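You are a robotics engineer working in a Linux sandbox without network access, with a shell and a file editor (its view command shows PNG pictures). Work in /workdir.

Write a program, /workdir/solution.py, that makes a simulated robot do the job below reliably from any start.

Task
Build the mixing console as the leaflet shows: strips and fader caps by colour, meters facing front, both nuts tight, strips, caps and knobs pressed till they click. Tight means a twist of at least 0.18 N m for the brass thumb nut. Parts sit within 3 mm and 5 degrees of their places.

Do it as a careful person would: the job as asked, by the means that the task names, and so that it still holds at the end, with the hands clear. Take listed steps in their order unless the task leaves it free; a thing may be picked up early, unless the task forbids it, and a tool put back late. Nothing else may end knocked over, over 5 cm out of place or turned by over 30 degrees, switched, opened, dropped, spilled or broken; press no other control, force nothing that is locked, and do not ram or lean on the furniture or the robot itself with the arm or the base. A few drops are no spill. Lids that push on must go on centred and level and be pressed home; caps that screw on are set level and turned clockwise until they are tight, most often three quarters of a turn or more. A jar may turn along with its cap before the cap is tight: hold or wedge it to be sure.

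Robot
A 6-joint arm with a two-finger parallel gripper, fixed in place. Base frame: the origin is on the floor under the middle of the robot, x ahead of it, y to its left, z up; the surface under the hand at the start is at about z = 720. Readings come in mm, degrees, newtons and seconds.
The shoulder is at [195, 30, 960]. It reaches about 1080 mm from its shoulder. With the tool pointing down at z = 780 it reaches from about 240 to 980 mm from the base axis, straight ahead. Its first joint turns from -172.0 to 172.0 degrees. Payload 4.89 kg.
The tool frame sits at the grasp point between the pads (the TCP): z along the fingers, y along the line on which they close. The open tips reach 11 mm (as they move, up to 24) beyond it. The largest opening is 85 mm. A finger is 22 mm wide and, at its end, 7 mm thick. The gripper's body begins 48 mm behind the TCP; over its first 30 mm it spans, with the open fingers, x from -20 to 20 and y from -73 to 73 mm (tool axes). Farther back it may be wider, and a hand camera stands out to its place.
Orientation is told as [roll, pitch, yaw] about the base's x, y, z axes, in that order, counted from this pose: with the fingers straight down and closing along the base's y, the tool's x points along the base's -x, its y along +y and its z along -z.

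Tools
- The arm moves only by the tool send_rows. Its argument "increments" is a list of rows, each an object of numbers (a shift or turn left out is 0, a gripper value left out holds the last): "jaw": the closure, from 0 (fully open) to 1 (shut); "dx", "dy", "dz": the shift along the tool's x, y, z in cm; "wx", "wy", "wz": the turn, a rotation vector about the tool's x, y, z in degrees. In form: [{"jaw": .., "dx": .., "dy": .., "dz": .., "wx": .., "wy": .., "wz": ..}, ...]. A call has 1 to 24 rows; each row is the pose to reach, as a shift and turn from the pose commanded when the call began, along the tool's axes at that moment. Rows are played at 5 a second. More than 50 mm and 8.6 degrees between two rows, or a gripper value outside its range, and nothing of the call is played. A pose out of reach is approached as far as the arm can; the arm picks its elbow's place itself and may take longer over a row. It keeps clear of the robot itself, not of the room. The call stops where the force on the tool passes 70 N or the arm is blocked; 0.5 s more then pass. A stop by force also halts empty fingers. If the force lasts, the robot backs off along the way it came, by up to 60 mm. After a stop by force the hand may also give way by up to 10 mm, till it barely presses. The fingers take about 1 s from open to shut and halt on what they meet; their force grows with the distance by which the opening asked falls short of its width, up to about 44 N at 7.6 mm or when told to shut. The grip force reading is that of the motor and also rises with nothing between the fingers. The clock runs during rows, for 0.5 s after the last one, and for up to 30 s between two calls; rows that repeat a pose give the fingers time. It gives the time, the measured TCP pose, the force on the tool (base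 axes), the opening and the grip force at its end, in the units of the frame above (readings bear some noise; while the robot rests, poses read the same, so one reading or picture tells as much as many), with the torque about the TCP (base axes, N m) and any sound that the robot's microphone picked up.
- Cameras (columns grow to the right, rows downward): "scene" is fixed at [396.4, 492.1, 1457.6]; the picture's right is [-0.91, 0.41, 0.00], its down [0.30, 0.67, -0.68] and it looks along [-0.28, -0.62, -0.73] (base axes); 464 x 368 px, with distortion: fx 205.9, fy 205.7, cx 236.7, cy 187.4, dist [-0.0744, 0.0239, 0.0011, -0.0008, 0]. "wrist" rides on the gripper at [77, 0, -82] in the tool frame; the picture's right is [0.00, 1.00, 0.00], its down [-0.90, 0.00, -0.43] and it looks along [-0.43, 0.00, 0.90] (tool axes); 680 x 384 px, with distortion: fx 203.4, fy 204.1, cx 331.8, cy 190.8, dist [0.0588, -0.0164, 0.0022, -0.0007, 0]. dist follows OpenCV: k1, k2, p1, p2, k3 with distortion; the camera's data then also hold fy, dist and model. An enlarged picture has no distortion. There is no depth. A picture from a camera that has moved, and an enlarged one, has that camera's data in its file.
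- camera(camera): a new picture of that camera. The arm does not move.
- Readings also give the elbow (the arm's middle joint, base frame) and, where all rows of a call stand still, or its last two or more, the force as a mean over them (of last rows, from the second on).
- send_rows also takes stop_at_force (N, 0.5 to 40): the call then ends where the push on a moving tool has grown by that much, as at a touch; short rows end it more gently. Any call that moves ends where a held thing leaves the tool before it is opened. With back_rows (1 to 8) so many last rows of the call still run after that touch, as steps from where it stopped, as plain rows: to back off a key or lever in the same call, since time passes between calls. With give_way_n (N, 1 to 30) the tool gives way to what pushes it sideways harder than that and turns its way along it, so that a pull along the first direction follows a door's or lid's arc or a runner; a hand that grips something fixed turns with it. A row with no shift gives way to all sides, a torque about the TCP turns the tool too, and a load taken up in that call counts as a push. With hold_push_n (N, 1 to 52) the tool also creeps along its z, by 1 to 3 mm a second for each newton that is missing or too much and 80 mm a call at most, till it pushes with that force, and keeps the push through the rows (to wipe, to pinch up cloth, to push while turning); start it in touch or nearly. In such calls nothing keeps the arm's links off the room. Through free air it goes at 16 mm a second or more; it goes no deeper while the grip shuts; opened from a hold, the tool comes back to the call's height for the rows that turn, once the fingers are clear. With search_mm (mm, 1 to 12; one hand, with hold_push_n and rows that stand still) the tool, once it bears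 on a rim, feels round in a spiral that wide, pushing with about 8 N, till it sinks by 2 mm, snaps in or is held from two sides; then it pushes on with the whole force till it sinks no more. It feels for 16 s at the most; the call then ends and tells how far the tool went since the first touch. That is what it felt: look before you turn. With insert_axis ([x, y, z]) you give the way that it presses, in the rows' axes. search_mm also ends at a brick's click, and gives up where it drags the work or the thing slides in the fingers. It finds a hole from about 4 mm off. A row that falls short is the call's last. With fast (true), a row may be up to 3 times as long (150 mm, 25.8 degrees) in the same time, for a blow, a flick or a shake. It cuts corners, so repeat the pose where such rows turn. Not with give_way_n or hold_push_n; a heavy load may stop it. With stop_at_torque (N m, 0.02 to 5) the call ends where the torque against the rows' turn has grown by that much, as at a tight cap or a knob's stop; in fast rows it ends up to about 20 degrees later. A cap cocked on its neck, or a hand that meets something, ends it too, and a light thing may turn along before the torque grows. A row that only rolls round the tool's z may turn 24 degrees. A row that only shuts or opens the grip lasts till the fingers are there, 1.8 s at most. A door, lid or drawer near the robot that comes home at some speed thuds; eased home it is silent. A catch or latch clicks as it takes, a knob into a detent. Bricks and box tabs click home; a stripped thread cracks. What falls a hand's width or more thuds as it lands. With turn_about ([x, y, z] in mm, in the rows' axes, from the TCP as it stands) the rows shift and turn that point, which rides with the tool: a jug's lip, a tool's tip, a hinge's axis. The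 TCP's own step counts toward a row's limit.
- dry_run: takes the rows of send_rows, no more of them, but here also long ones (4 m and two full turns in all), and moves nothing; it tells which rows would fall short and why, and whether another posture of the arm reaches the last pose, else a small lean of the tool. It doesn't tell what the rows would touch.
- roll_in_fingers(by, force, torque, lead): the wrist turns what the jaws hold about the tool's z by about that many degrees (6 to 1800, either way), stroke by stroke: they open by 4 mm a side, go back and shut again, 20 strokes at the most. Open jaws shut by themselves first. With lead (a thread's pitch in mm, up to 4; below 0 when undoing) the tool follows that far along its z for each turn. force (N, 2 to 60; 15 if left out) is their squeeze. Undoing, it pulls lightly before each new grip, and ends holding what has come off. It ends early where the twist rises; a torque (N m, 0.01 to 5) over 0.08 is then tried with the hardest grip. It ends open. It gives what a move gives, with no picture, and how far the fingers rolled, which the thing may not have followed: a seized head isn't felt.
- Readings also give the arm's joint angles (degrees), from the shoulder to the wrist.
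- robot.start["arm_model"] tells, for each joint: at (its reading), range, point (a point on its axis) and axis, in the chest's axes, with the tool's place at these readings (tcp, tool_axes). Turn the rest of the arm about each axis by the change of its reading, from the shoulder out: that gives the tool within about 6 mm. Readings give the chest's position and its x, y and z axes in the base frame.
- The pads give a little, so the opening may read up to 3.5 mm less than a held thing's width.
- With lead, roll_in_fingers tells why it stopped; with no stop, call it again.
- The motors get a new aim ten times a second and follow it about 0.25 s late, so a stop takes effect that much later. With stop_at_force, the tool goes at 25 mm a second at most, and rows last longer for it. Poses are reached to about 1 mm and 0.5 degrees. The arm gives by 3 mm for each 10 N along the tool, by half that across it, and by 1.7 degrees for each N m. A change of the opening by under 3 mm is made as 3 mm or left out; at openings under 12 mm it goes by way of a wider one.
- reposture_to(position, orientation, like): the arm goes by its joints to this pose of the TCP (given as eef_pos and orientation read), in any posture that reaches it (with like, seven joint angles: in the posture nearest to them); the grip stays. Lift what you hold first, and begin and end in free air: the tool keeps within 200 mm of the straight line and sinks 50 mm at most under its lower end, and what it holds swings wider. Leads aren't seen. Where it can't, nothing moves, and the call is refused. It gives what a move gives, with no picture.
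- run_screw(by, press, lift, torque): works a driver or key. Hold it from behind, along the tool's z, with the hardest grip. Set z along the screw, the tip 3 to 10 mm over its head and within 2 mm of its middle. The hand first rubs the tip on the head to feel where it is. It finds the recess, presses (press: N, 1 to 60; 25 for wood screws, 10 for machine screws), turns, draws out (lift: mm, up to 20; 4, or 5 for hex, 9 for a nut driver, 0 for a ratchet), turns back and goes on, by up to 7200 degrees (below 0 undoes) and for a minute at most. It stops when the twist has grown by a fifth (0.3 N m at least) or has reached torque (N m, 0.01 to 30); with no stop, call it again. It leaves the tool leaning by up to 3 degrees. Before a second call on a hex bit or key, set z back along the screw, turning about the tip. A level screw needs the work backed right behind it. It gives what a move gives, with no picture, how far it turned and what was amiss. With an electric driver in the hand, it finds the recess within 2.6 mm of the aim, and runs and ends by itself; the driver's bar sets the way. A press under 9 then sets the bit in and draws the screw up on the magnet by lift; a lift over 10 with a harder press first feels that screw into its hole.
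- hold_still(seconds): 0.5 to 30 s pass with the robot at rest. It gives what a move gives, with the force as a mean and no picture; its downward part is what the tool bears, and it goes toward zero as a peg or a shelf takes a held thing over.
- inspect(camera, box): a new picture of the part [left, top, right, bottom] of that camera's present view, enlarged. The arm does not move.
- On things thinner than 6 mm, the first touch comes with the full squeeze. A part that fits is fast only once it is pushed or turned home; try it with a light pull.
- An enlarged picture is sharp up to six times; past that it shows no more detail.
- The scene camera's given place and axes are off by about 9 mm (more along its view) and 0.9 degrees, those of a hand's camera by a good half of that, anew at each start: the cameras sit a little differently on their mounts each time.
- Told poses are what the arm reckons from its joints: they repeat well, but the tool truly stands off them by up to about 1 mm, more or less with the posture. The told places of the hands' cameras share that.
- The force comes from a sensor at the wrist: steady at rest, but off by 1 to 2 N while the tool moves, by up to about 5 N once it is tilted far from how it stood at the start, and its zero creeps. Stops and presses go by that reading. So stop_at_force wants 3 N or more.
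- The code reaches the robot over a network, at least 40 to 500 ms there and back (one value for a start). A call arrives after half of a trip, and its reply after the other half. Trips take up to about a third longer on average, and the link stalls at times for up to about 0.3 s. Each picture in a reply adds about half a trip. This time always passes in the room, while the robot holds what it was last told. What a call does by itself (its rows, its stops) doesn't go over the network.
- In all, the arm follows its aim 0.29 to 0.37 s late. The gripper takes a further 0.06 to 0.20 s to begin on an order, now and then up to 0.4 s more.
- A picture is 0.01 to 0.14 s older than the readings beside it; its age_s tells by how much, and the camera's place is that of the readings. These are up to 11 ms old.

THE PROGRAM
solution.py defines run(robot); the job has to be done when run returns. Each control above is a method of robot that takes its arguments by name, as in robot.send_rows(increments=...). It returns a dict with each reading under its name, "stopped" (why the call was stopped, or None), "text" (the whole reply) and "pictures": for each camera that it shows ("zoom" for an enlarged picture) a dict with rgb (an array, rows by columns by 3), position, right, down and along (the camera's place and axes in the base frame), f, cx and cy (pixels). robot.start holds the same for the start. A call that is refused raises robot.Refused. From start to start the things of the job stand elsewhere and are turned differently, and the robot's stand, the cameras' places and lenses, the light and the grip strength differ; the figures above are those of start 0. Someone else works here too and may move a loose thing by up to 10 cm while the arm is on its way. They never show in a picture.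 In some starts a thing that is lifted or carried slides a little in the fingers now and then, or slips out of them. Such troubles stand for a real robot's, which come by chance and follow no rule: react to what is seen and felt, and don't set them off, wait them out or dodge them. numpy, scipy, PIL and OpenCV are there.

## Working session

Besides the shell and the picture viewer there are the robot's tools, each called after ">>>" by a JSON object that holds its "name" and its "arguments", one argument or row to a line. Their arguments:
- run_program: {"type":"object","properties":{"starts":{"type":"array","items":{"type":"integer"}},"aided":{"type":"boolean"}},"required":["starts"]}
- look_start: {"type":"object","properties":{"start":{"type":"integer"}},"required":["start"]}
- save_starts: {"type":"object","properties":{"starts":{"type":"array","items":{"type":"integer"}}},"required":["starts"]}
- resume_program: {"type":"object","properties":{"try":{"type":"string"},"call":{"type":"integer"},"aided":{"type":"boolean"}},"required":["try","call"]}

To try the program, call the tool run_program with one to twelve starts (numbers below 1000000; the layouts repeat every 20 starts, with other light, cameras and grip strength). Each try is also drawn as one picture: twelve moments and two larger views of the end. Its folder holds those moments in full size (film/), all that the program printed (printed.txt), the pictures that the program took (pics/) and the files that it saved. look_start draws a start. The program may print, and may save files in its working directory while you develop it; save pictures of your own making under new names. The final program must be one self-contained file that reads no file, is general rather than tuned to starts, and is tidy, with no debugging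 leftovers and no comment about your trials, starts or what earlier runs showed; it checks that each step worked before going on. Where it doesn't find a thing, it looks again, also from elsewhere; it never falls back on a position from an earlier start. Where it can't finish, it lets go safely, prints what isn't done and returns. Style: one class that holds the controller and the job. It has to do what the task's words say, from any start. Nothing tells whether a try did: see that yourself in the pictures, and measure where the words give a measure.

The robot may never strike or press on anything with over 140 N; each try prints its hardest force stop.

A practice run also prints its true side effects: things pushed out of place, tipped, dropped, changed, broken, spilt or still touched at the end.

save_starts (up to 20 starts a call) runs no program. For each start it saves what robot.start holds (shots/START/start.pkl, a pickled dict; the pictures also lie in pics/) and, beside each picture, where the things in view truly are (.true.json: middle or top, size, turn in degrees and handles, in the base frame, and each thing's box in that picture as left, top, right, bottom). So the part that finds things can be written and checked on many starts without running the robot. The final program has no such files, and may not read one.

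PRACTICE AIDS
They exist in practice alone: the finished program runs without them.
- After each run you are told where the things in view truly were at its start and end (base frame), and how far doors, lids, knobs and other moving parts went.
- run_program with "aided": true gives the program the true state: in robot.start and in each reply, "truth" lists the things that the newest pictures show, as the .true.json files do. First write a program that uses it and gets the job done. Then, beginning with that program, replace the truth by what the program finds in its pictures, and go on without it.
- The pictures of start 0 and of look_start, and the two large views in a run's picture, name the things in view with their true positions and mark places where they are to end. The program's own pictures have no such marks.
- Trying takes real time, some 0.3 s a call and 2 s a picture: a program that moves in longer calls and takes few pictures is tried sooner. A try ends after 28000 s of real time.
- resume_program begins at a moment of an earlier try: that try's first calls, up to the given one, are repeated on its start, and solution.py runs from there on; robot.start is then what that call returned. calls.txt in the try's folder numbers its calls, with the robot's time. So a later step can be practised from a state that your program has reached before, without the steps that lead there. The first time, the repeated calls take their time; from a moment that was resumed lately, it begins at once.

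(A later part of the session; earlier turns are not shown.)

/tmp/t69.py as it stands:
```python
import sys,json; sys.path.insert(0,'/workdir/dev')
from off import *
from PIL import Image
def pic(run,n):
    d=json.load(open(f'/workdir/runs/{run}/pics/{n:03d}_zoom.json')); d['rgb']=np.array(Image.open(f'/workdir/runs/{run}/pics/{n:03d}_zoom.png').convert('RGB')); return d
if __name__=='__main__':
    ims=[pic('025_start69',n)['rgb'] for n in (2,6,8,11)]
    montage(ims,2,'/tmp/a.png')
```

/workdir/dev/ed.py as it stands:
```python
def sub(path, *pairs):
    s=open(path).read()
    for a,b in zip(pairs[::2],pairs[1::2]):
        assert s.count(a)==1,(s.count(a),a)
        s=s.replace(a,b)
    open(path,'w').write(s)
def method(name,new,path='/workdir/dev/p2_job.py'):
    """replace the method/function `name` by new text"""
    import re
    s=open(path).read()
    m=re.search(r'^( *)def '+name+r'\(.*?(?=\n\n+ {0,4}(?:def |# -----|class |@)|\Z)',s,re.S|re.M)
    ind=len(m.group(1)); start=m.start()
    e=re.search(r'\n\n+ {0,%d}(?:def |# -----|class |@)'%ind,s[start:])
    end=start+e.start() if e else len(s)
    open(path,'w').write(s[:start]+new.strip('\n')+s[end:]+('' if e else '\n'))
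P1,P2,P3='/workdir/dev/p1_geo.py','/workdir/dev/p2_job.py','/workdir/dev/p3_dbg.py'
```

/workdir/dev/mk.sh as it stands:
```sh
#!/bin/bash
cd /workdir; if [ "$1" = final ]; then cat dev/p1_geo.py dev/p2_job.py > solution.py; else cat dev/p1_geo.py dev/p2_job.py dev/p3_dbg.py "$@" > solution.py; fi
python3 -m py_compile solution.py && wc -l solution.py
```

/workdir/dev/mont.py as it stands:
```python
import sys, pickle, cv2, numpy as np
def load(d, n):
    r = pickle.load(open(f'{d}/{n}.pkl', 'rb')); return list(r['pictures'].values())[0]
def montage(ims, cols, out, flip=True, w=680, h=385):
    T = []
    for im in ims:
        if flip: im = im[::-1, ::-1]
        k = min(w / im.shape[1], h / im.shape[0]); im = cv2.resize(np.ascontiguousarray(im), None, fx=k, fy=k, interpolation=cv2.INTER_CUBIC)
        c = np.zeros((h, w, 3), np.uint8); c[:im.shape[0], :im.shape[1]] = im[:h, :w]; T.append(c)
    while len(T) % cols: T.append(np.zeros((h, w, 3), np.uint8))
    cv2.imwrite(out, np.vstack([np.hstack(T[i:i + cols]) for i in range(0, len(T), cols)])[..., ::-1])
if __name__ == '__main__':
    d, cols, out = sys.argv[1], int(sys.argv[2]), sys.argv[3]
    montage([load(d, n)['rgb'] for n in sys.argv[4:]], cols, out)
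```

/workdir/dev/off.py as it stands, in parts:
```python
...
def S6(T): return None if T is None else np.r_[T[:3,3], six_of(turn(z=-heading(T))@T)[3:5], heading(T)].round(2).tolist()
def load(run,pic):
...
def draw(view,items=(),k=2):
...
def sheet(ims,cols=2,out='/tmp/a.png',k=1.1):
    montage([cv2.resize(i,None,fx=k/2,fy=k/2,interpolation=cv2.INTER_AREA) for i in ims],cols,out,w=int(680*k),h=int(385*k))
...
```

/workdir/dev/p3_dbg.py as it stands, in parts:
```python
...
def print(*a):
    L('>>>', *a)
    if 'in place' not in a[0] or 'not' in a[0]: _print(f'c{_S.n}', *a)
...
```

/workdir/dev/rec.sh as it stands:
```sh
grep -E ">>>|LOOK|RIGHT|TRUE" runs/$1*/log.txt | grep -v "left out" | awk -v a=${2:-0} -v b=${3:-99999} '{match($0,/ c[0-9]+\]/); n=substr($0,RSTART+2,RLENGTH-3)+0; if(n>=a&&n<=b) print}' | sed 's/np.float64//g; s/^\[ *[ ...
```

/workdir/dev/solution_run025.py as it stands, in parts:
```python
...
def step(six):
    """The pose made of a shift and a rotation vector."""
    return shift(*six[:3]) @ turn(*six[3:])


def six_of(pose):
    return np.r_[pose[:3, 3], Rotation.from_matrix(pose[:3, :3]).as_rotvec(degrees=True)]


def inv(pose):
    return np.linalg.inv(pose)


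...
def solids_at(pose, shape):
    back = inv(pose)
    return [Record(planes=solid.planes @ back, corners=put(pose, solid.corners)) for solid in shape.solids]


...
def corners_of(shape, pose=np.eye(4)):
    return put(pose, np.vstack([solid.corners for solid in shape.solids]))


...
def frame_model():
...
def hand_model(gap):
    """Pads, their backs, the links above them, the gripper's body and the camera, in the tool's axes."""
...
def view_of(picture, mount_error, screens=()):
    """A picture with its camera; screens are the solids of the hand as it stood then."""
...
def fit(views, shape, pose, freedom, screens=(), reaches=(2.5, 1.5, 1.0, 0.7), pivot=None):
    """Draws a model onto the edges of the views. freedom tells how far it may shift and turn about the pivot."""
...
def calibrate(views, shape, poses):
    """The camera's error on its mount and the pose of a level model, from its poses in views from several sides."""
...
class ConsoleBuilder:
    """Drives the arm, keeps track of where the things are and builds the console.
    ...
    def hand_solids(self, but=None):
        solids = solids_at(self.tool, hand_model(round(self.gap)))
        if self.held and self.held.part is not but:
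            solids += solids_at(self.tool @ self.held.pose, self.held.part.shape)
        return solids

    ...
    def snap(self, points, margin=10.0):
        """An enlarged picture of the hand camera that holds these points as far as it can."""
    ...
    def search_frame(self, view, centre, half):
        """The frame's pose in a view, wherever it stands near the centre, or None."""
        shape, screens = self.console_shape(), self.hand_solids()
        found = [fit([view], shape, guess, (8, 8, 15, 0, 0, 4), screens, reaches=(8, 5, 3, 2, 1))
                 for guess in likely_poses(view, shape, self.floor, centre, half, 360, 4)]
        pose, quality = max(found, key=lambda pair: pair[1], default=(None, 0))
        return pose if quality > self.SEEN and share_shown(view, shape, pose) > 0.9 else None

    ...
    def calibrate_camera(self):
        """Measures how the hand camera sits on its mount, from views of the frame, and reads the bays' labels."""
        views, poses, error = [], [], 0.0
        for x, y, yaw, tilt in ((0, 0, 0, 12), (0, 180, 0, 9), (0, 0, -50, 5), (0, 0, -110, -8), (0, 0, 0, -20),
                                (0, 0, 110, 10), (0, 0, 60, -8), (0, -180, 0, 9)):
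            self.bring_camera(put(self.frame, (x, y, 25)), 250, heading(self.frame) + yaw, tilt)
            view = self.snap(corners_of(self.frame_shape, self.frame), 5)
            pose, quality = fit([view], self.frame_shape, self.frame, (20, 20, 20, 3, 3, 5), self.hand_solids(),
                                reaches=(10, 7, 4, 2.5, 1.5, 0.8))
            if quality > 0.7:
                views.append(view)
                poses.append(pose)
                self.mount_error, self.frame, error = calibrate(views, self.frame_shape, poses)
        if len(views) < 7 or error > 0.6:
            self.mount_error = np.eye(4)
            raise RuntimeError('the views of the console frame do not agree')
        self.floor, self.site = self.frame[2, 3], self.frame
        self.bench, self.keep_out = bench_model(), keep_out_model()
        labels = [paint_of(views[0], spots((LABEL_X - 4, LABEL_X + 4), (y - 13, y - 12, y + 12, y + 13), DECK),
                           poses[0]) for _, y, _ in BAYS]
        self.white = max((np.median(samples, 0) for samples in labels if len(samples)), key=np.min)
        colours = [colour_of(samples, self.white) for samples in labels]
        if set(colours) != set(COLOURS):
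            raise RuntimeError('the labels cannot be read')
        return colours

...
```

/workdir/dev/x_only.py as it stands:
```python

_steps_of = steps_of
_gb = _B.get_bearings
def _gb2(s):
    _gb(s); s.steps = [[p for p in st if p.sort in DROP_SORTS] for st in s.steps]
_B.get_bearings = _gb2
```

View /tmp/a.png

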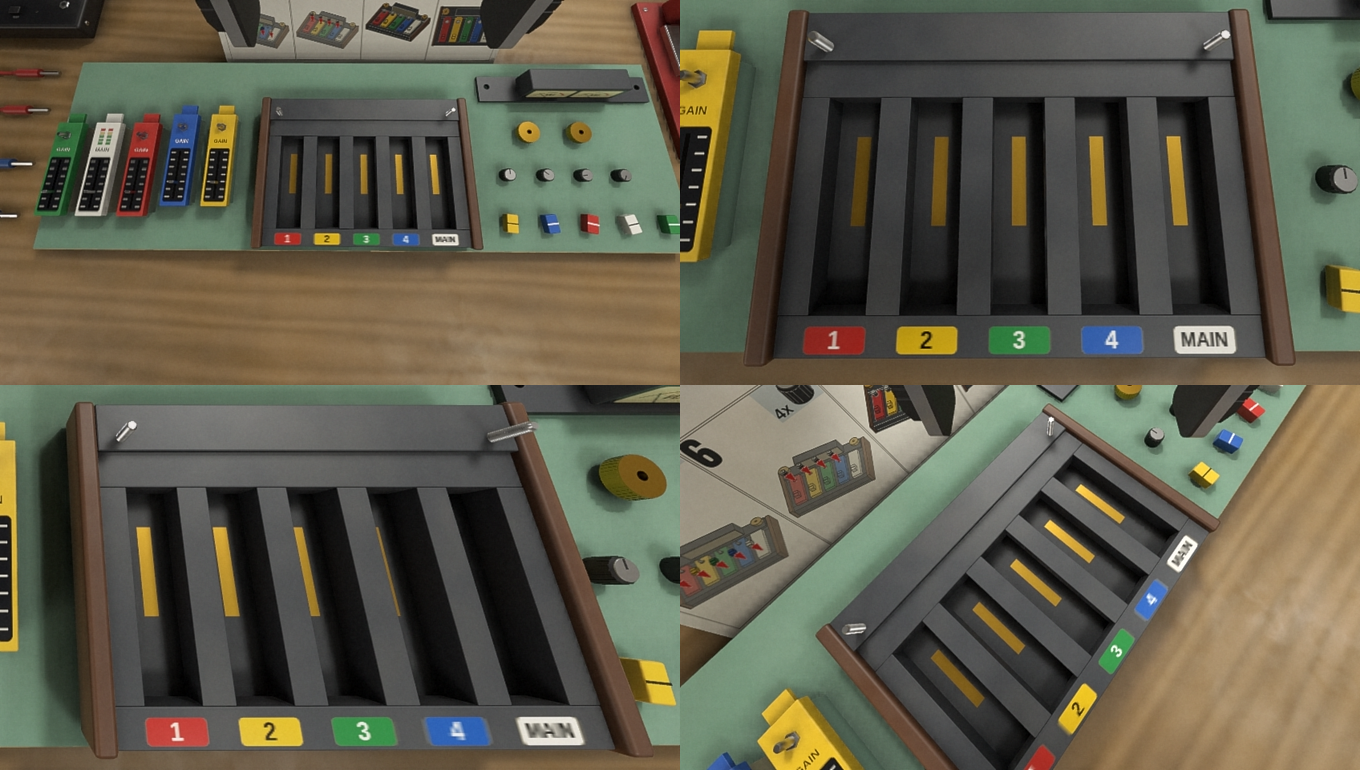

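```bash
cd /workdir; cat > /tmp/t69b.py <<'E'
import sys,json; sys.path.insert(0,'/workdir/dev'); sys.path.insert(0,'/tmp')
from off import *
from t69 import pic
run='025_start69'
import os
ns=sorted(int(f[:3]) for f in os.listdir(f'/workdir/runs/{run}/pics') if f.endswith('zoom.json'))
print(ns)
shape=frame_model()
st=pickle.load(open('/workdir/shots/0/start.pkl','rb'))
b=ConsoleBuilder(types.SimpleNamespace(start=st))
def hs(v): 
    tool=v.told@inv(b.mount); return solids_at(tool,hand_model(85))
v=view_of(pic(run,ns[0]),np.eye(4)); b.tool=v.told@inv(b.mount); b.gap=85
frame=b.search_frame(v,(560,-150),380); print(S6(frame))
me=np.eye(4); views=[];poses=[];ims=[]
for n in ns[1:9]:
    v=view_of(pic(run,n),me)
    pose,q=fit([v],shape,frame,(20,20,20,3,3,5),hs(v),reaches=(10,7,4,2.5,1.5,.8))
    ims.append(draw(v,[(shape,pose,hs(v))]))
    e=None
    if q>0.7:
        views.append(v);poses.append(pose); me,frame,e=calibrate(views,shape,poses)
    print(n,round(q,2),S6(pose),e,six_of(me),S6(frame))
sheet(ims,3,k=.8)
E
python3 /tmp/t69b.py
```

```text
[2, 6, 8, 11, 13, 16, 19, 21, 24, 26, 30, 32, 35, 38, 40, 43, 45, 48, 50, 54, 56, 59, 62, 64, 67, 69, 72]Traceback (most recent call last):
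  File "/tmp/t69b.py", line 10, in <module>
    b=ConsoleBuilder(types.SimpleNamespace(start=st))
  File "sol", line 866, in __init__
AttributeError: 'types.SimpleNamespace' object has no attribute 'Refused'
```

View /tmp/a.png

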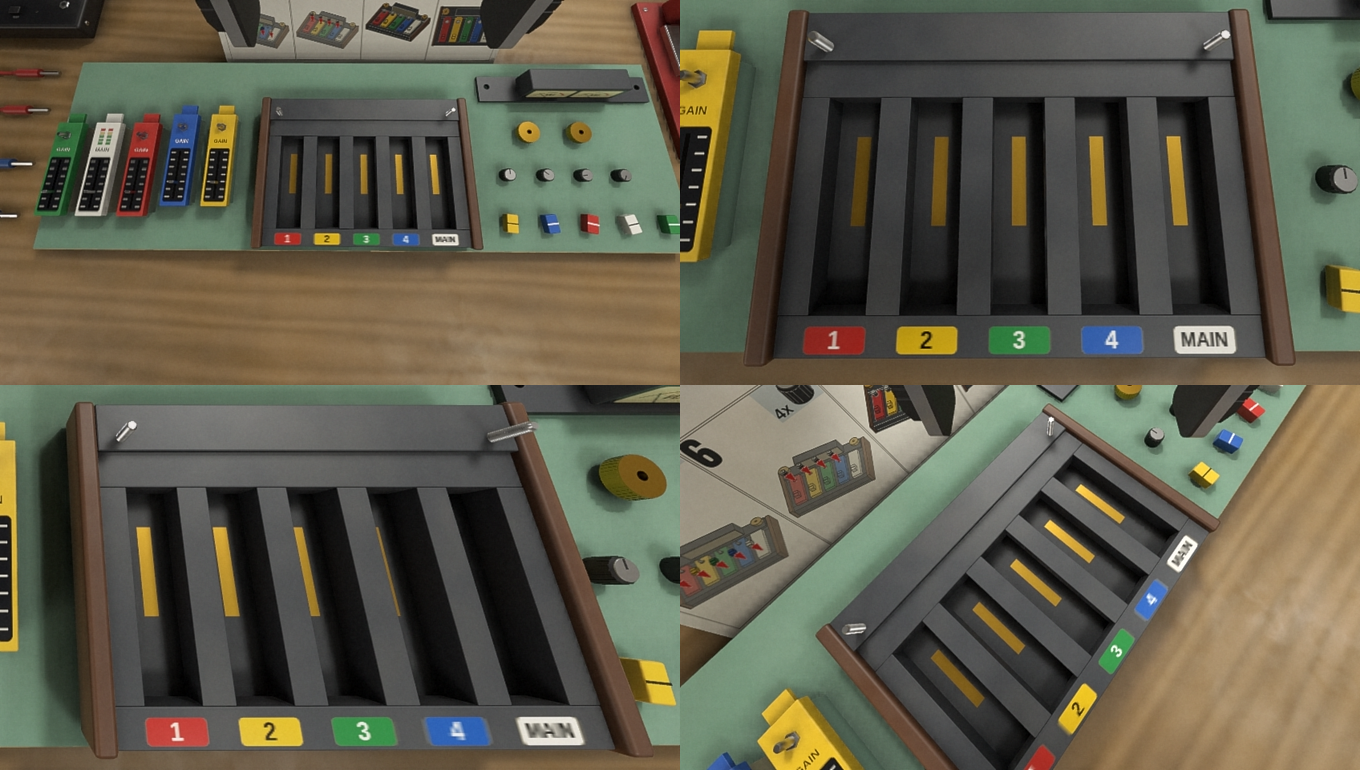

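```bash
cd /workdir; grep -l "SimpleNamespace(start=" dev/*.py | xargs sed -i 's/SimpleNamespace(start=\([_a-z]*\))/SimpleNamespace(start=\1,Refused=KeyError)/'; sed -i 's/SimpleNamespace(start=st)/SimpleNamespace(start=st,Refused=KeyError)/' /tmp/t69b.py; python3 /tmp/t69b.py
```

```text
[2, 6, 8, 11, 13, 16, 19, 21, 24, 26, 30, 32, 35, 38, 40, 43, 45, 48, 50, 54, 56, 59, 62, 64, 67, 69, 72]
[577.76, -182.12, 750.05, 0.0, 0.0, -0.45]
6 0.95 [578.97, -181.84, 750.02, 0.02, 0.3, -0.42] 0.07952132884643266 [ 0.   -0.02 -0.   -0.28 -0.02 -0.01] [580.28, -181.97, 750.01, 0.0, 0.0, -0.42]
8 0.91 [578.71, -182.32, 750.03, 0.05, -0.07, -0.41] 0.13207724514968483 [ 1.05 -7.77 -5.3  -0.23  0.05 -0.55] [571.33, -181.15, 753.53, 0.0, 0.0, 0.11]
11 0.23 [567.58, -187.85, 748.19, 0.23, 2.33, 0.04] None [ 1.05 -7.77 -5.3  -0.23  0.05 -0.55] [571.33, -181.15, 753.53, 0.0, 0.0, 0.11]
13 0.31 [571.74, -186.52, 750.37, 0.11, 0.2, 0.02] None [ 1.05 -7.77 -5.3  -0.23  0.05 -0.55] [571.33, -181.15, 753.53, 0.0, 0.0, 0.11]
16 0.94 [569.89, -181.55, 748.37, -0.18, 0.06, 0.03] 0.1673607296175525 [ 0.88 -0.72  1.63 -0.26  0.09 -0.47] [579.97, -181.27, 748.52, 0.0, 0.0, 0.05]
19 0.28 [589.44, -183.75, 749.04, -1.77, -0.72, 0.22] None [ 0.88 -0.72  1.63 -0.26  0.09 -0.47] [579.97, -181.27, 748.52, 0.0, 0.0, 0.05]
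21 0.92 [589.19, -175.52, 748.35, -0.07, 0.03, 0.05] 0.17353671396809203 [11.65 -1.3   1.58 -0.3   0.11 -0.46] [579.63, -170.41, 748.27, 0.0, 0.0, 0.05]
24 0.88 [579.13, -170.24, 748.32, 0.0, 0.02, 0.05] 0.2039972791087687 [11.81 -1.14  1.42 -0.31  0.06 -0.39] [579.64, -170.33, 748.58, 0.0, 0.0, -0.04]
```

```bash
cd /workdir; cat > /tmp/t69c.py <<'E'
import sys,json,time; sys.path.insert(0,'/workdir/dev'); sys.path.insert(0,'/tmp')
from off import *
from t69 import pic
import os
shape=frame_model()
st=pickle.load(open('/workdir/shots/0/start.pkl','rb'))
rng=np.random.default_rng(int(sys.argv[1]))
for s in sys.argv[2:]:
  run=f'025_start{s}'
  ns=sorted(int(f[:3]) for f in os.listdir(f'/workdir/runs/{run}/pics') if f.endswith('zoom.json'))
  for k in (0,1):
    extra=step(k*np.r_[rng.normal(0,8,3),rng.normal(0,.7,3)])
    b=ConsoleBuilder(types.SimpleNamespace(start=st,Refused=KeyError)); b.gap=85
    def V(n,me):
        v=view_of(pic(run,n),me); b.tool=v.told@inv(b.mount); v.told=v.told@inv(extra); v.pose=v.told@me; return v
    t=time.time()
    frame=b.search_frame(V(ns[0],np.eye(4)),(560,-150),380)
    if frame is None: print(s,six_of(extra),'no frame'); continue
    me=np.eye(4); views=[];poses=[];qs=[];e=9
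    for n in ns[1:9]:
        v=V(n,me)
        guess=b.search_frame(v,frame[:2,3],40)
        pose,q=fit([v],shape,frame if guess is None else guess,(20,20,20,3,3,5),b.hand_solids(),reaches=(10,7,4,2.5,1.5,.8))
        qs.append(round(q,2)*(-1 if guess is None else 1))
        if q>0.7:
            views.append(v);poses.append(pose); me,frame,e=calibrate(views,shape,poses)
    print(s,six_of(extra).round(1),qs,round(e,2),six_of(inv(extra)@me),S6(frame),round(time.time()-t),flush=True)
E
python3 /tmp/t69c.py 1 69 62 63 64 65 66 > /tmp/o1 & python3 /tmp/t69c.py 2 67 68 70 71 72 73 > /tmp/o2; wait; cat /tmp/o1 /tmp/o2
```

```text
69 [0. 0. 0. 0. 0. 0.] [0.95, 0.91, 0.93, 0.95, 0.94, 0.93, 0.92, 0.87] 0.28 [12.13 -1.38  1.38 -0.31  0.05 -0.4 ] [579.31, -170.18, 748.52, 0.0, 0.0, -0.05] 6
69 [-4.3  4.6  2.9  0.2  0.   0.4] [0.96, 0.92, 0.93, 0.95, 0.94, 0.93, 0.92, 0.87] 0.28 [12.14 -1.42  1.38 -0.32  0.04 -0.4 ] [579.31, -170.18, 748.52, 0.0, 0.0, -0.05] 9
62 [0. 0. 0. 0. 0. 0.] [0.93, 0.92, 0.93, 0.9, 0.95, 0.9, 0.89, 0.81] 0.24 [-5.32 -5.25  1.04 -0.74  0.01  0.1 ] [580.18, -120.3, 747.77, 0.0, 0.0, 0.03] 8
62 [-6.3 -2.1  0.1 -0.2  0.9  0.7] [0.93, 0.92, 0.93, 0.9, 0.95, 0.9, 0.9, 0.81] 0.24 [-5.31 -5.24  1.03 -0.74  0.01  0.1 ] [580.18, -120.3, 747.77, 0.0, 0.0, 0.03] 8
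63 [0. 0. 0. 0. 0. 0.] [0.93, 0.92, 0.95, 0.92, 0.95, 0.91, 0.93, 0.85] 0.24 [-2.51  2.08  2.08  0.06  0.32 -0.37] [479.55, -220.31, 747.93, 0.0, 0.0, -0.03] 7
63 [16.9 -8.9 -3.   1.4  0.5  0.5] [0.93, 0.92, 0.95, 0.92, 0.94, 0.91, 0.94, 0.85] 0.24 [-2.47  2.01  2.09  0.05  0.32 -0.38] [479.56, -220.31, 747.92, 0.0, 0.0, -0.03] 7
64 [0. 0. 0. 0. 0. 0.] [0.94, 0.91, 0.94, 0.92, 0.94, 0.91, 0.93, 0.82] 0.23 [-2.5  -0.7   5.74 -0.44  0.08  0.47] [529.58, -269.14, 748.22, 0.0, 0.0, -0.06] 7
64 [-0.6 -7.6 -0.8  0.1  0.  -0.4] [0.94, 0.91, 0.94, 0.92, 0.94, 0.9, 0.93, 0.83] 0.23 [-2.49 -0.7   5.74 -0.44  0.08  0.47] [529.58, -269.14, 748.23, 0.0, 0.0, -0.06] 7
65 [0. 0. 0. 0. 0. 0.] [0.92, 0.9, 0.86, 0.87, 0.92, 0.85, 0.9, 0.81] 0.27 [ 0.43  2.7   5.37 -0.04 -0.18 -0.56] [530.06, -269.33, 748.08, 0.0, 0.0, -0.01] 7
65 [ 7.  -8.6  7.3 -0.  -0.9 -0.2] [0.91, 0.9, 0.86, 0.87, 0.92, 0.84, 0.9, 0.81] 0.27 [ 0.4   2.75  5.36 -0.02 -0.18 -0.56] [530.06, -269.33, 748.09, 0.0, 0.0, -0.01] 8
66 [0. 0. 0. 0. 0. 0.] [0.94, 0.91, 0.89, 0.89, 0.94, 0.9, 0.93, 0.83] 0.23 [ 2.43 -3.55  8.74  0.07  0.39  0.42] [579.66, -220.55, 748.38, 0.0, 0.0, -0.03] 8
66 [  1.9   6.1 -13.2   0.2   0.9  -0.2] [0.94, 0.91, 0.88, 0.89, 0.94, 0.9, 0.92, 0.83] 0.23 [ 2.43 -3.55  8.74  0.07  0.39  0.42] [579.66, -220.54, 748.38, 0.0, 0.0, -0.03] 6
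67 [0. 0. 0. 0. 0. 0.] [0.95, 0.93, 0.95, 0.93, 0.94, 0.92, 0.95, 0.87] 0.24 [ 1.23  1.32 -4.44  0.06 -0.25 -0.07] [480.03, -219.9, 748.18, 0.0, 0.0, -0.03] 6
67 [-2.6  6.2  2.2 -0.4  0.7 -0.2] [0.96, 0.93, 0.95, 0.93, 0.94, 0.92, 0.95, 0.88] 0.24 [ 1.24  1.31 -4.44  0.06 -0.25 -0.07] [480.03, -219.9, 748.17, 0.0, 0.0, -0.03] 9
68 [0. 0. 0. 0. 0. 0.] [0.93, 0.89, 0.85, 0.89, 0.92, 0.83, 0.88, 0.82] 0.26 [ 0.94 -0.42  2.61 -0.4   0.18  0.66] [479.85, -270.38, 748.28, 0.0, 0.0, -0.02] 7
68 [ 1.  -7.1  6.7  0.1  0.2  0.3] [0.93, 0.89, 0.85, 0.89, 0.91, 0.83, 0.88, 0.82] 0.27 [ 0.91 -0.33  2.6  -0.38  0.19  0.66] [479.84, -270.38, 748.3, 0.0, 0.0, -0.02] 8
70 [0. 0. 0. 0. 0. 0.] [0.94, 0.92, 0.93, 0.93, 0.94, 0.91, 0.94, 0.85] 0.16 [ 0.55  1.09  5.86 -0.05  0.02 -0.11] [679.69, -169.88, 748.44, 0.0, 0.0, -0.05] 7
70 [6.7 1.  8.6 0.5 0.1 0.2] [0.94, 0.92, 0.93, 0.93, 0.94, 0.91, 0.94, 0.86] 0.16 [ 0.57  1.09  5.86 -0.05  0.02 -0.11] [679.69, -169.88, 748.44, 0.0, 0.0, -0.05] 7
71 [0. 0. 0. 0. 0. 0.] [0.94, 0.91, 0.91, 0.92, 0.94, 0.88, 0.92, 0.87] 0.23 [ 3.4   1.07  0.28 -0.46  0.22 -0.06] [679.49, -219.93, 748.51, 0.0, 0.0, -0.03] 7
71 [-6.1 -8.6 -4.5  0.7 -0.2  0.9] [0.94, 0.91, 0.9, 0.92, 0.94, 0.89, 0.92, 0.87] 0.24 [ 3.42  1.06  0.28 -0.46  0.22 -0.06] [679.49, -219.93, 748.51, 0.0, 0.0, -0.03] 7
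72 [0. 0. 0. 0. 0. 0.] [0.94, 0.92, 0.91, 0.91, 0.94, 0.9, 0.93, 0.84] 0.21 [ 1.9  -3.53  3.69 -0.05 -0.34 -0.53] [679.62, -120.35, 748.5, 0.0, 0.0, -0.11] 7
72 [ 0.7  8.  19.   0.2 -0.2 -0.5] [0.94, 0.92, 0.91, 0.9, 0.94, 0.9, 0.93, 0.84] 0.21 [ 1.88 -3.53  3.69 -0.05 -0.33 -0.53] [679.63, -120.35, 748.5, 0.0, 0.0, -0.11] 9
73 [0. 0. 0. 0. 0. 0.] [0.88, 0.85, 0.77, 0.79, 0.88, 0.78, 0.81, 0.78] 0.29 [-1.56  0.92 -2.08  0.36 -0.32  0.25] [480.01, -269.55, 748.31, 0.0, 0.0, 0.03] 9
73 [-12.2 -19.5   9.6   0.1   1.1  -0. ] [0.87, 0.85, 0.77, 0.8, 0.89, 0.78, 0.82, 0.78] 0.29 [-1.53  0.9  -2.08  0.36 -0.32  0.24] [480.01, -269.54, 748.31, 0.0, 0.0, 0.03] 6
```

```bash
cd /workdir; python3 - <<'E'
import sys; sys.path.insert(0,'dev')
from ed import *
sub(P2,"""            view = self.snap(corners_of(self.frame_shape, self.frame), 5)
            pose, quality = fit([view], self.frame_shape, self.frame, (20, 20, 20, 3, 3, 5), self.hand_solids(),
                                reaches=(10, 7, 4, 2.5, 1.5, 0.8))
            if quality > 0.7:
""","""            view = self.snap(corners_of(self.frame_shape, self.frame), 8)
            guess = self.search_frame(view, self.frame[:2, 3], 40)
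            pose, quality = fit([view], self.frame_shape, self.frame if guess is None else guess, (20, 20, 20, 3, 3, 5),
                                self.hand_solids(), reaches=(10, 7, 4, 2.5, 1.5, 0.8))
            if quality > self.SEEN:
""")
E
cp /tmp/xd.py dev/x_drop2.py
printf "\nDROP_P, DROP_WILD, DROP_SORTS = 1.0, 0.0, ['bridge']\n" > /tmp/cfg.py; dev/mk.sh /tmp/cfg.py dev/x_drop2.py dev/x_only.py
```

```text
1748 solution.py
```

>>> {"name": "run_program", "arguments": {
  "starts": [58,61,69,74],
  "aided": true
}}

```text
start 58: the program ran to its end; ended at 1192 s after 319 calls; force stops 0; side effects: none; picture: runs/026_start58/film.png
truly, at the start (base frame, mm): meter bridge middle [797.0, -508.0, 769.0], turned -90.0 degrees; red channel strip middle [687.0, 65.0, 770.0], turned -90.0 degrees; yellow channel strip middle [699.0, -35.0, 770.0], turned -90.0 degrees; green channel strip middle [687.0, 165.0, 770.0], turned -90.0 degrees; blue channel strip middle [699.0, 15.0, 770.0], turned -90.0 degrees; white main strip middle [687.0, 115.0, 769.0], turned -90.0 degrees; brass thumb nut middle [732.0, -445.0, 755.0], turned -90.0 degrees; brass thumb nut middle [732.0, -515.0, 755.0], turned -90.0 degrees; red fader cap middle [615.0, -505.0, 754.0], turned -102.0 degrees; yellow fader cap middle [615.0, -405.0, 754.0], turned -96.0 degrees; green fader cap middle [615.0, -605.0, 754.0], turned -90.0 degrees; blue fader cap middle [615.0, -455.0, 754.0], turned -84.0 degrees; white fader cap middle [615.0, -555.0, 754.0], turned -78.0 degrees; gain knob middle [675.0, -410.0, 755.0], turned -90.0 degrees; gain knob middle [675.0, -460.0, 755.0], turned -40.0 degrees; gain knob middle [675.0, -510.0, 755.0], turned 10.0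 degrees
truly, at the end (base frame, mm): meter bridge middle [848.0, -336.0, 762.0], turned -90.0 degrees; red channel strip middle [687.0, 65.0, 770.0], turned -90.0 degrees; yellow channel strip middle [699.0, -35.0, 770.0], turned -90.0 degrees; green channel strip middle [687.0, 165.0, 770.0], turned -90.0 degrees; blue channel strip middle [699.0, 15.0, 770.0], turned -90.0 degrees; white main strip middle [687.0, 115.0, 769.0], turned -90.0 degrees; brass thumb nut middle [732.0, -445.0, 755.0], turned -90.0 degrees; brass thumb nut middle [732.0, -515.0, 755.0], turned -90.0 degrees; red fader cap middle [615.0, -505.0, 754.0], turned -102.0 degrees; yellow fader cap middle [615.0, -405.0, 754.0], turned -96.0 degrees; green fader cap middle [615.0, -605.0, 754.0], turned -90.0 degrees; blue fader cap middle [615.0, -455.0, 754.0], turned -84.0 degrees; white fader cap middle [615.0, -555.0, 754.0], turned -78.0 degrees; gain knob middle [675.0, -410.0, 755.0], turned -90.0 degrees; gain knob middle [675.0, -460.0, 755.0], turned -40.0 degrees; gain knob middle [675.0, -510.0, 755.0], turned 10.0 degrees
c49 meter bridge: TEST DROP
c77 meter bridge: the fingers cannot get at it
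c101 meter bridge: the fingers cannot get at it
c125 meter bridge: the fingers cannot get at it
c149 meter bridge: the fingers cannot get at it
c173 meter bridge: the fingers cannot get at it
c197 meter bridge: the fingers cannot get at it
c221 meter bridge: the fingers cannot get at it
c245 meter bridge: the fingers cannot get at it
c269 meter bridge: the fingers cannot get at it
c293 meter bridge: the fingers cannot get at it
c317 meter bridge: the fingers cannot get at it
c318 stopped: the meter bridge was tried too often
c319 not done: red strip, yellow strip, green strip, blue strip, white strip, meter bridge, left nut, right nut, red fader cap, yellow fader cap, green fader cap, blue fader cap, white fader cap, knob of the red strip, knob of the yellow strip, knob of the green strip, knob of the blue strip
clock 1192.4 calls 319 cpu 1082 real 1567

start 61: the program ran to its end; ended at 338 s after 131 calls; force stops 0; side effects: none; picture: runs/026_start61/film.png
truly, at the start (base frame, mm): meter bridge middle [697.0, -558.0, 769.0], turned -90.0 degrees; red channel strip middle [587.0, 15.0, 770.0], turned -90.0 degrees; yellow channel strip middle [599.0, -85.0, 770.0], turned -90.0 degrees; green channel strip middle [587.0, 115.0, 770.0], turned -90.0 degrees; blue channel strip middle [599.0, -35.0, 770.0], turned -90.0 degrees; white main strip middle [587.0, 65.0, 769.0], turned -90.0 degrees; brass thumb nut middle [632.0, -495.0, 755.0], turned -90.0 degrees; brass thumb nut middle [632.0, -565.0, 755.0], turned -90.0 degrees; red fader cap middle [515.0, -555.0, 754.0], turned -102.0 degrees; yellow fader cap middle [515.0, -455.0, 754.0], turned -96.0 degrees; green fader cap middle [515.0, -655.0, 754.0], turned -90.0 degrees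; blue fader cap middle [515.0, -505.0, 754.0], turned -84.0 degrees; white fader cap middle [515.0, -605.0, 754.0], turned -78.0 degrees; gain knob middle [575.0, -460.0, 755.0], turned -90.0 degrees; gain knob middle [575.0, -510.0, 755.0], turned -40.0 degrees; gain knob middle [575.0, -560.0, 755.0], turned 10.0 degrees
truly, at the end (base frame, mm): meter bridge middle [646.0, -270.0, 807.0], turned -90.0 degrees; red channel strip middle [587.0, 15.0, 770.0], turned -90.0 degrees; yellow channel strip middle [599.0, -85.0, 770.0], turned -90.0 degrees; green channel strip middle [587.0, 115.0, 770.0], turned -90.0 degrees; blue channel strip middle [599.0, -35.0, 770.0], turned -90.0 degrees; white main strip middle [587.0, 65.0, 769.0], turned -90.0 degrees; brass thumb nut middle [632.0, -495.0, 755.0], turned -90.0 degrees; brass thumb nut middle [632.0, -565.0, 755.0], turned -90.0 degrees; red fader cap middle [515.0, -555.0, 754.0], turned -102.0 degrees; yellow fader cap middle [515.0, -455.0, 754.0], turned -96.0 degrees; green fader cap middle [515.0, -655.0, 754.0], turned -90.0 degrees; blue fader cap middle [515.0, -505.0, 754.0], turned -84.0 degrees; white fader cap middle [515.0, -605.0, 754.0], turned -78.0 degrees; gain knob middle [575.0, -460.0, 755.0], turned -90.0 degrees; gain knob middle [575.0, -510.0, 755.0], turned -40.0 degrees; gain knob middle [575.0, -560.0, 755.0], turned 10.0 degrees
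c50 meter bridge: TEST DROP
c131 not done: red strip, yellow strip, green strip, blue strip, white strip, left nut, right nut, red fader cap, yellow fader cap, green fader cap, blue fader cap, white fader cap, knob of the red strip, knob of the yellow strip, knob of the green strip, knob of the blue strip
clock 337.6 calls 131 cpu 130 real 317

start 69: the program ran to its end; ended at 461 s after 160 calls; force stops 0; side effects: none; picture: runs/026_start69/film.png
truly, at the start (base frame, mm): meter bridge middle [697.0, -458.0, 769.0], turned -90.0 degrees; red channel strip middle [587.0, 115.0, 770.0], turned -90.0 degrees; yellow channel strip middle [599.0, 15.0, 770.0], turned -90.0 degrees; green channel strip middle [587.0, 215.0, 770.0], turned -90.0 degrees; blue channel strip middle [599.0, 65.0, 770.0], turned -90.0 degrees; white main strip middle [587.0, 165.0, 769.0], turned -90.0 degrees; brass thumb nut middle [632.0, -395.0, 755.0], turned -90.0 degrees; brass thumb nut middle [632.0, -465.0, 755.0], turned -90.0 degrees; red fader cap middle [515.0, -455.0, 754.0], turned -102.0 degrees; yellow fader cap middle [515.0, -355.0, 754.0], turned -96.0 degrees; green fader cap middle [515.0, -555.0, 754.0], turned -90.0 degrees; blue fader cap middle [515.0, -405.0, 754.0], turned -84.0 degrees; white fader cap middle [515.0, -505.0, 754.0], turned -78.0 degrees; gain knob middle [575.0, -360.0, 755.0], turned -90.0 degrees; gain knob middle [575.0, -410.0, 755.0], turned -40.0 degrees; gain knob middle [575.0, -460.0, 755.0], turned 10.0 degrees
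truly, at the end (base frame, mm): meter bridge middle [646.0, -171.0, 807.0], turned -90.0 degrees; red channel strip middle [587.0, 115.0, 770.0], turned -90.0 degrees; yellow channel strip middle [599.0, 15.0, 770.0], turned -90.0 degrees; green channel strip middle [587.0, 215.0, 770.0], turned -90.0 degrees; blue channel strip middle [599.0, 65.0, 770.0], turned -90.0 degrees; white main strip middle [587.0, 165.0, 769.0], turned -90.0 degrees; brass thumb nut middle [632.0, -395.0, 755.0], turned -90.0 degrees; brass thumb nut middle [632.0, -465.0, 755.0], turned -90.0 degrees; red fader cap middle [515.0, -455.0, 754.0], turned -102.0 degrees; yellow fader cap middle [515.0, -355.0, 754.0], turned -96.0 degrees; green fader cap middle [515.0, -555.0, 754.0], turned -90.0 degrees; blue fader cap middle [515.0, -405.0, 754.0], turned -84.0 degrees; white fader cap middle [515.0, -505.0, 754.0], turned -78.0 degrees; gain knob middle [575.0, -360.0, 755.0], turned -90.0 degrees; gain knob middle [575.0, -410.0, 755.0], turned -40.0 degrees; gain knob middle [575.0, -460.0, 755.0], turned 10.0 degrees
c50 meter bridge: TEST DROP
c160 not done: red strip, yellow strip, green strip, blue strip, white strip, left nut, right nut, red fader cap, yellow fader cap, green fader cap, blue fader cap, white fader cap, knob of the red strip, knob of the yellow strip, knob of the green strip, knob of the blue strip
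clock 460.5 calls 160 cpu 359 real 633

start 74: the program ran to its end; ended at 458 s after 181 calls; force stops 0; side effects: none; picture: runs/026_start74/film.png
truly, at the start (base frame, mm): meter bridge middle [797.0, -458.0, 769.0], turned -90.0 degrees; red channel strip middle [687.0, 115.0, 770.0], turned -90.0 degrees; yellow channel strip middle [699.0, 15.0, 770.0], turned -90.0 degrees; green channel strip middle [687.0, 215.0, 770.0], turned -90.0 degrees; blue channel strip middle [699.0, 65.0, 770.0], turned -90.0 degrees; white main strip middle [687.0, 165.0, 769.0], turned -90.0 degrees; brass thumb nut middle [732.0, -395.0, 755.0], turned -90.0 degrees; brass thumb nut middle [732.0, -465.0, 755.0], turned -90.0 degrees; red fader cap middle [615.0, -455.0, 754.0], turned -102.0 degrees; yellow fader cap middle [615.0, -355.0, 754.0], turned -96.0 degrees; green fader cap middle [615.0, -555.0, 754.0], turned -90.0 degrees; blue fader cap middle [615.0, -405.0, 754.0], turned -84.0 degrees; white fader cap middle [615.0, -505.0, 754.0], turned -78.0 degrees; gain knob middle [675.0, -360.0, 755.0], turned -90.0 degrees; gain knob middle [675.0, -410.0, 755.0], turned -40.0 degrees; gain knob middle [675.0, -460.0, 755.0], turned 10.0 degrees
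truly, at the end (base frame, mm): meter bridge middle [747.0, -170.0, 807.0], turned -90.0 degrees; red channel strip middle [687.0, 115.0, 770.0], turned -90.0 degrees; yellow channel strip middle [699.0, 15.0, 770.0], turned -90.0 degrees; green channel strip middle [687.0, 215.0, 770.0], turned -90.0 degrees; blue channel strip middle [699.0, 65.0, 770.0], turned -90.0 degrees; white main strip middle [687.0, 165.0, 769.0], turned -90.0 degrees; brass thumb nut middle [732.0, -395.0, 755.0], turned -90.0 degrees; brass thumb nut middle [732.0, -465.0, 755.0], turned -90.0 degrees; red fader cap middle [615.0, -455.0, 754.0], turned -102.0 degrees; yellow fader cap middle [615.0, -355.0, 754.0], turned -96.0 degrees; green fader cap middle [615.0, -555.0, 754.0], turned -90.0 degrees; blue fader cap middle [615.0, -405.0, 754.0], turned -84.0 degrees; white fader cap middle [615.0, -505.0, 754.0], turned -78.0 degrees; gain knob middle [675.0, -360.0, 755.0], turned -90.0 degrees; gain knob middle [675.0, -410.0, 755.0], turned -40.0 degrees; gain knob middle [675.0, -460.0, 755.0], turned 10.0 degrees
c50 meter bridge: TEST DROP
c181 not done: red strip, yellow strip, green strip, blue strip, white strip, left nut, right nut, red fader cap, yellow fader cap, green fader cap, blue fader cap, white fader cap, knob of the red strip, knob of the yellow strip, knob of the green strip, knob of the blue strip
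clock 458.2 calls 181 cpu 260 real 536
```

```bash
cd /workdir; for s in 58 61 69 74; do echo == $s; bash dev/rec.sh 026_start$s 45 150 190 | head -22; done
```

```text
== 58
c45] TRUE meter bridge [797.0, -508.0, 797.0] yaw 0.0 tilt 0 [776.0, 818.0]
c46] TRUE meter bridge [768.0, -342.0, 835.0] yaw 0.0 tilt 0 [814.0, 857.0]
c47] TRUE meter bridge [848.0, -336.0, 762.0] yaw 0.0 tilt 120 [735.0, 789.0]
c49] >>> meter bridge: TEST DROP
c66] LOOK meter bridge [ 778. -345.  794.] 70 [(0.64, (0.67), [829.47, -335.98, 772.61, 0.49, 119.58, 0.58], 120), (0.21, (-0.4), [805.41, -321.99, 826.79, 0.11, -102.18, 0.2], 102)]
c77] LOOK meter bridge [ 847. -336.  762.] 15 [(0.65, (0.68), [829.61, -336.0, 772.18, 0.15, 120.0, 0.32], 120), (0.65, (0.68), [829.61, -336.0, 772.18, 0.15, 120.0, 0.32], 120)]
c77] >>> meter bridge: the fingers cannot get at it
c90] LOOK meter bridge [ 847. -336.  760.] 70 [(0.67, (0.78), [829.46, -336.09, 772.23, 0.31, 119.38, 0.43], 119), (0.67, (0.77), [829.46, -336.1, 772.24, 0.35, 119.39, 0.46], 119)]
c101] LOOK meter bridge [ 847. -336.  762.] 15 [(0.63, (0.65), [829.52, -335.93, 772.15, 0.26, 119.58, 0.39], 120), (0.63, (0.65), [829.53, -335.93, 772.21, 0.23, 119.66, 0.38], 120)]
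c101] >>> meter bridge: the fingers cannot get at it
c114] LOOK meter bridge [ 847. -336.  760.] 70 [(0.66, (0.74), [829.55, -336.05, 771.6, 0.32, 118.9, 0.46], 119), (0.66, (0.74), [829.54, -336.06, 771.6, 0.33, 118.91, 0.47], 119)]
c125] LOOK meter bridge [ 848. -336.  762.] 15 [(0.64, (0.67), [829.59, -335.87, 772.73, 0.22, 119.65, 0.36], 120), (0.64, (0.67), [829.59, -335.88, 772.73, 0.26, 119.67, 0.39], 120)]
c125] >>> meter bridge: the fingers cannot get at it
c138] LOOK meter bridge [ 848. -336.  760.] 70 [(0.69, (0.82), [829.5, -335.96, 771.8, 0.19, 118.97, 0.32], 119), (0.69, (0.81), [829.51, -335.96, 771.79, 0.16, 118.95, 0.3], 119)]
c149] LOOK meter bridge [ 848. -336.  762.] 15 [(0.65, (0.69), [829.52, -335.92, 772.45, 0.27, 119.9, 0.39], 120), (0.65, (0.69), [829.52, -335.93, 772.45, 0.28, 119.9, 0.4], 120)]
c149] >>> meter bridge: the fingers cannot get at it
== 61
c46] TRUE meter bridge [697.0, -558.0, 797.0] yaw 0.0 tilt 0 [776.0, 818.0]
c47] TRUE meter bridge [654.0, -314.0, 835.0] yaw 0.0 tilt 1 [813.0, 857.0]
c48] TRUE meter bridge [654.0, -313.0, 821.0] yaw 0.0 tilt 7 [786.0, 856.0]
c50] >>> meter bridge: TEST DROP
c64] LOOK meter bridge [ 656. -304.  794.] 70 [(0.68, (0.73), [653.97, -315.28, 801.59, -6.64, 0.25, 0.35], 7), (0.33, (-0.19), [739.63, -326.7, 778.11, -0.03, -102.15, 0.02], 102)]
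c74] LOOK meter bridge [ 654. -313.  822.] 15 [(0.68, (0.73), [653.83, -315.24, 801.41, -6.66, 0.07, 0.31], 7), (0.68, (0.72), [653.82, -315.24, 801.41, -6.65, 0.07, 0.31], 7)]
c74] RIGHT meter bridge lean 7 w30.0 open+10 cost 34/34 pickslant 7 placeslant 0 lean-> 0 drop -28.0 at [ 420. -320.  720.] tcp [ 1. -0. 32.]
c81] TRUE meter bridge [655.0, -313.0, 829.0] yaw 0.0 tilt 7 [794.0, 864.0]
c82] TRUE meter bridge [420.0, -320.0, 795.0] yaw 0.0 tilt 1 [773.0, 817.0]
c83] TRUE meter bridge [420.0, -320.0, 749.0] yaw 0.0 tilt 0 [727.0, 770.0]
c84] TRUE meter bridge [420.0, -320.0, 741.0] yaw 0.0 tilt 0 [720.0, 762.0]
c99] LOOK meter bridge [ 420. -320.  732.] 70 [(0.77, (1.01), [420.18, -320.44, 721.22, -0.06, -0.26, 0.19], 0), (0.77, (1.0), [420.17, -320.45, 721.22, -0.06, -0.26, 0.19], 0)]
c110] LOOK meter bridge [ 420. -320.  742.] 15 [(0.73, (0.9), [420.21, -320.46, 721.03, -0.06, -0.07, 0.18], 0), (0.73, (0.9), [420.21, -320.46, 721.03, -0.06, -0.06, 0.18], 0)]
c118] TRUE meter bridge [647.0, -270.0, 843.0] yaw 0.0 tilt 0 [822.0, 864.0]
c121] TRUE meter bridge [646.0, -270.0, 831.0] yaw 0.0 tilt 0 [809.0, 852.0]
c122] TRUE meter bridge [646.0, -270.0, 808.0] yaw 0.0 tilt 0 [786.0, 829.0]
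c128] >>> meter bridge: in place
c131] >>> not done: red strip, yellow strip, green strip, blue strip, white strip, left nut, right nut, red fader cap, yellow fader cap, green fader cap, blue fader cap, white fader cap, kno
== 69
c46] TRUE meter bridge [697.0, -458.0, 797.0] yaw 0.0 tilt 0 [776.0, 819.0]
c47] TRUE meter bridge [650.0, -200.0, 836.0] yaw 0.0 tilt 0 [815.0, 857.0]
c48] TRUE meter bridge [651.0, -198.0, 820.0] yaw 0.0 tilt 6 [786.0, 854.0]
c50] >>> meter bridge: TEST DROP
c64] LOOK meter bridge [ 664. -207.  794.] 70 [(0.34, (-0.21), [739.72, -148.6, 779.74, 1.03, -96.72, -0.55], 97), (0.29, (-0.34), [739.73, -186.39, 770.52, 0.23, -93.48, -0.23], 93)]
c74] LOOK meter bridge [ 689. -170.  760.] 70 [(0.38, (-0.1), [734.67, -143.52, 771.67, 0.09, -82.64, 179.95], 83), (0.38, (-0.11), [734.47, -141.82, 769.96, 0.01, -84.43, -179.98], 84)]
c84] LOOK meter bridge [ 689. -270.  760.] 70 [(0.38, (-0.11), [743.06, -218.98, 771.37, 0.18, -105.89, -0.13], 106), (0.37, (-0.11), [742.51, -214.66, 766.94, 0.04, -101.82, -0.01], 102)]
c94] LOOK meter bridge [ 589. -170.  774.] 70 [(0.73, (0.94), [650.06, -200.45, 800.08, -6.11, 0.18, -0.12], 6)]
c104] LOOK meter bridge [ 650. -198.  821.] 15 [(0.67, (0.7), [650.09, -200.43, 800.2, -6.14, 0.19, -0.14], 6), (0.25, (-0.35), [656.88, -199.59, 813.14, 0.96, -3.48, -3.58], 4)]
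c104] RIGHT meter bridge lean 6 w30.0 open+10 cost 34/34 pickslant 6 placeslant 0 lean-> 0 drop -28.0 at [ 419. -200.  720.] tcp [ 1. -0. 32.]
c112] TRUE meter bridge [650.0, -198.0, 829.0] yaw 0.0 tilt 6 [796.0, 863.0]
c113] TRUE meter bridge [419.0, -199.0, 796.0] yaw 0.0 tilt 0 [774.0, 818.0]
c114] TRUE meter bridge [420.0, -199.0, 749.0] yaw 0.0 tilt 1 [727.0, 771.0]
c115] TRUE meter bridge [420.0, -200.0, 741.0] yaw 0.0 tilt 0 [720.0, 762.0]
c130] LOOK meter bridge [ 419. -200.  732.] 70 [(0.82, (1.14), [418.7, -199.44, 720.8, -0.03, -0.05, 0.03], 0), (0.82, (1.13), [418.69, -199.44, 720.8, -0.04, -0.04, 0.03], 0)]
c140] LOOK meter bridge [ 419. -199.  741.] 15 [(0.75, (0.69), [418.84, -199.53, 720.96, 0.04, 0.13, -0.01], 0), (0.75, (0.69), [418.83, -199.53, 720.96, 0.04, 0.17, -0.01], 0)]
c147] TRUE meter bridge [647.0, -169.0, 841.0] yaw 0.0 tilt 0 [820.0, 862.0]
c150] TRUE meter bridge [647.0, -170.0, 830.0] yaw 0.0 tilt 0 [809.0, 852.0]
== 74
c46] TRUE meter bridge [797.0, -458.0, 798.0] yaw 0.0 tilt 0 [776.0, 819.0]
c47] TRUE meter bridge [769.0, -297.0, 831.0] yaw 0.0 tilt 0 [810.0, 853.0]
c48] TRUE meter bridge [819.0, -283.0, 766.0] yaw 2.0 tilt 95 [745.0, 786.0]
c50] >>> meter bridge: TEST DROP
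c64] LOOK meter bridge [ 780. -301.  794.] 70 [(0.7, (0.88), [798.38, -283.48, 767.5, -0.04, 94.74, 1.74], 95), (0.2, (-0.41), [788.88, -304.6, 836.1, 92.94, -146.78, -60.51], 174)]
c75] LOOK meter bridge [ 819. -283.  766.] 15 [(0.74, (0.92), [798.42, -283.37, 767.74, 0.13, 94.8, 1.87], 95)]
c75] RIGHT meter bridge lean 95 w41.3 open+10 cost 66/66 pickslant 5 placeslant 56 lean-> 34 drop -27.3 at [ 508. -420.  732.] tcp [-25.  -2.  21.]
c83] TRUE meter bridge [819.0, -283.0, 814.0] yaw 2.0 tilt 95 [794.0, 835.0]
c84] TRUE meter bridge [522.0, -419.0, 767.0] yaw 0.0 tilt 34 [738.0, 795.0]
c85] TRUE meter bridge [521.0, -419.0, 756.0] yaw 0.0 tilt 33 [727.0, 784.0]
c86] TRUE meter bridge [521.0, -419.0, 748.0] yaw 0.0 tilt 33 [720.0, 776.0]
c88] TRUE meter bridge [504.0, -419.0, 741.0] yaw 0.0 tilt 0 [720.0, 762.0]
c101] LOOK meter bridge [ 520. -419.  732.] 70 [(0.81, (1.09), [503.68, -418.89, 720.79, 0.05, 0.11, 0.12], 0), (0.23, (-0.44), [533.76, -418.93, 764.68, -0.29, -114.94, 0.23], 115)]
c111] LOOK meter bridge [ 504. -419.  741.] 15 [(0.77, (0.97), [503.68, -418.95, 720.96, 0.06, 0.12, 0.11], 0)]
c114] TRUE meter bridge [439.0, -435.0, 741.0] yaw 12.0 tilt 0 [720.0, 762.0]
c115] TRUE meter bridge [420.0, -442.0, 741.0] yaw 9.0 tilt 0 [720.0, 762.0]
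c140] LOOK meter bridge [ 504. -419.  732.] 70 [(0.35, (-0.11), [572.45, -369.92, 732.01, -0.02, -62.78, -0.06], 63), (0.33, (-0.18), [564.17, -398.09, 757.62, 0.4, -152.9, -0.32], 153)]
c150] LOOK meter bridge [ 490. -370.  732.] 70 [(0.75, (1.01), [419.91, -442.01, 720.68, 0.12, 0.27, 9.13], 0), (0.2, (-0.36), [569.45, -415.0, 755.83, -0.21, -115.39, -0.02], 115)]
```

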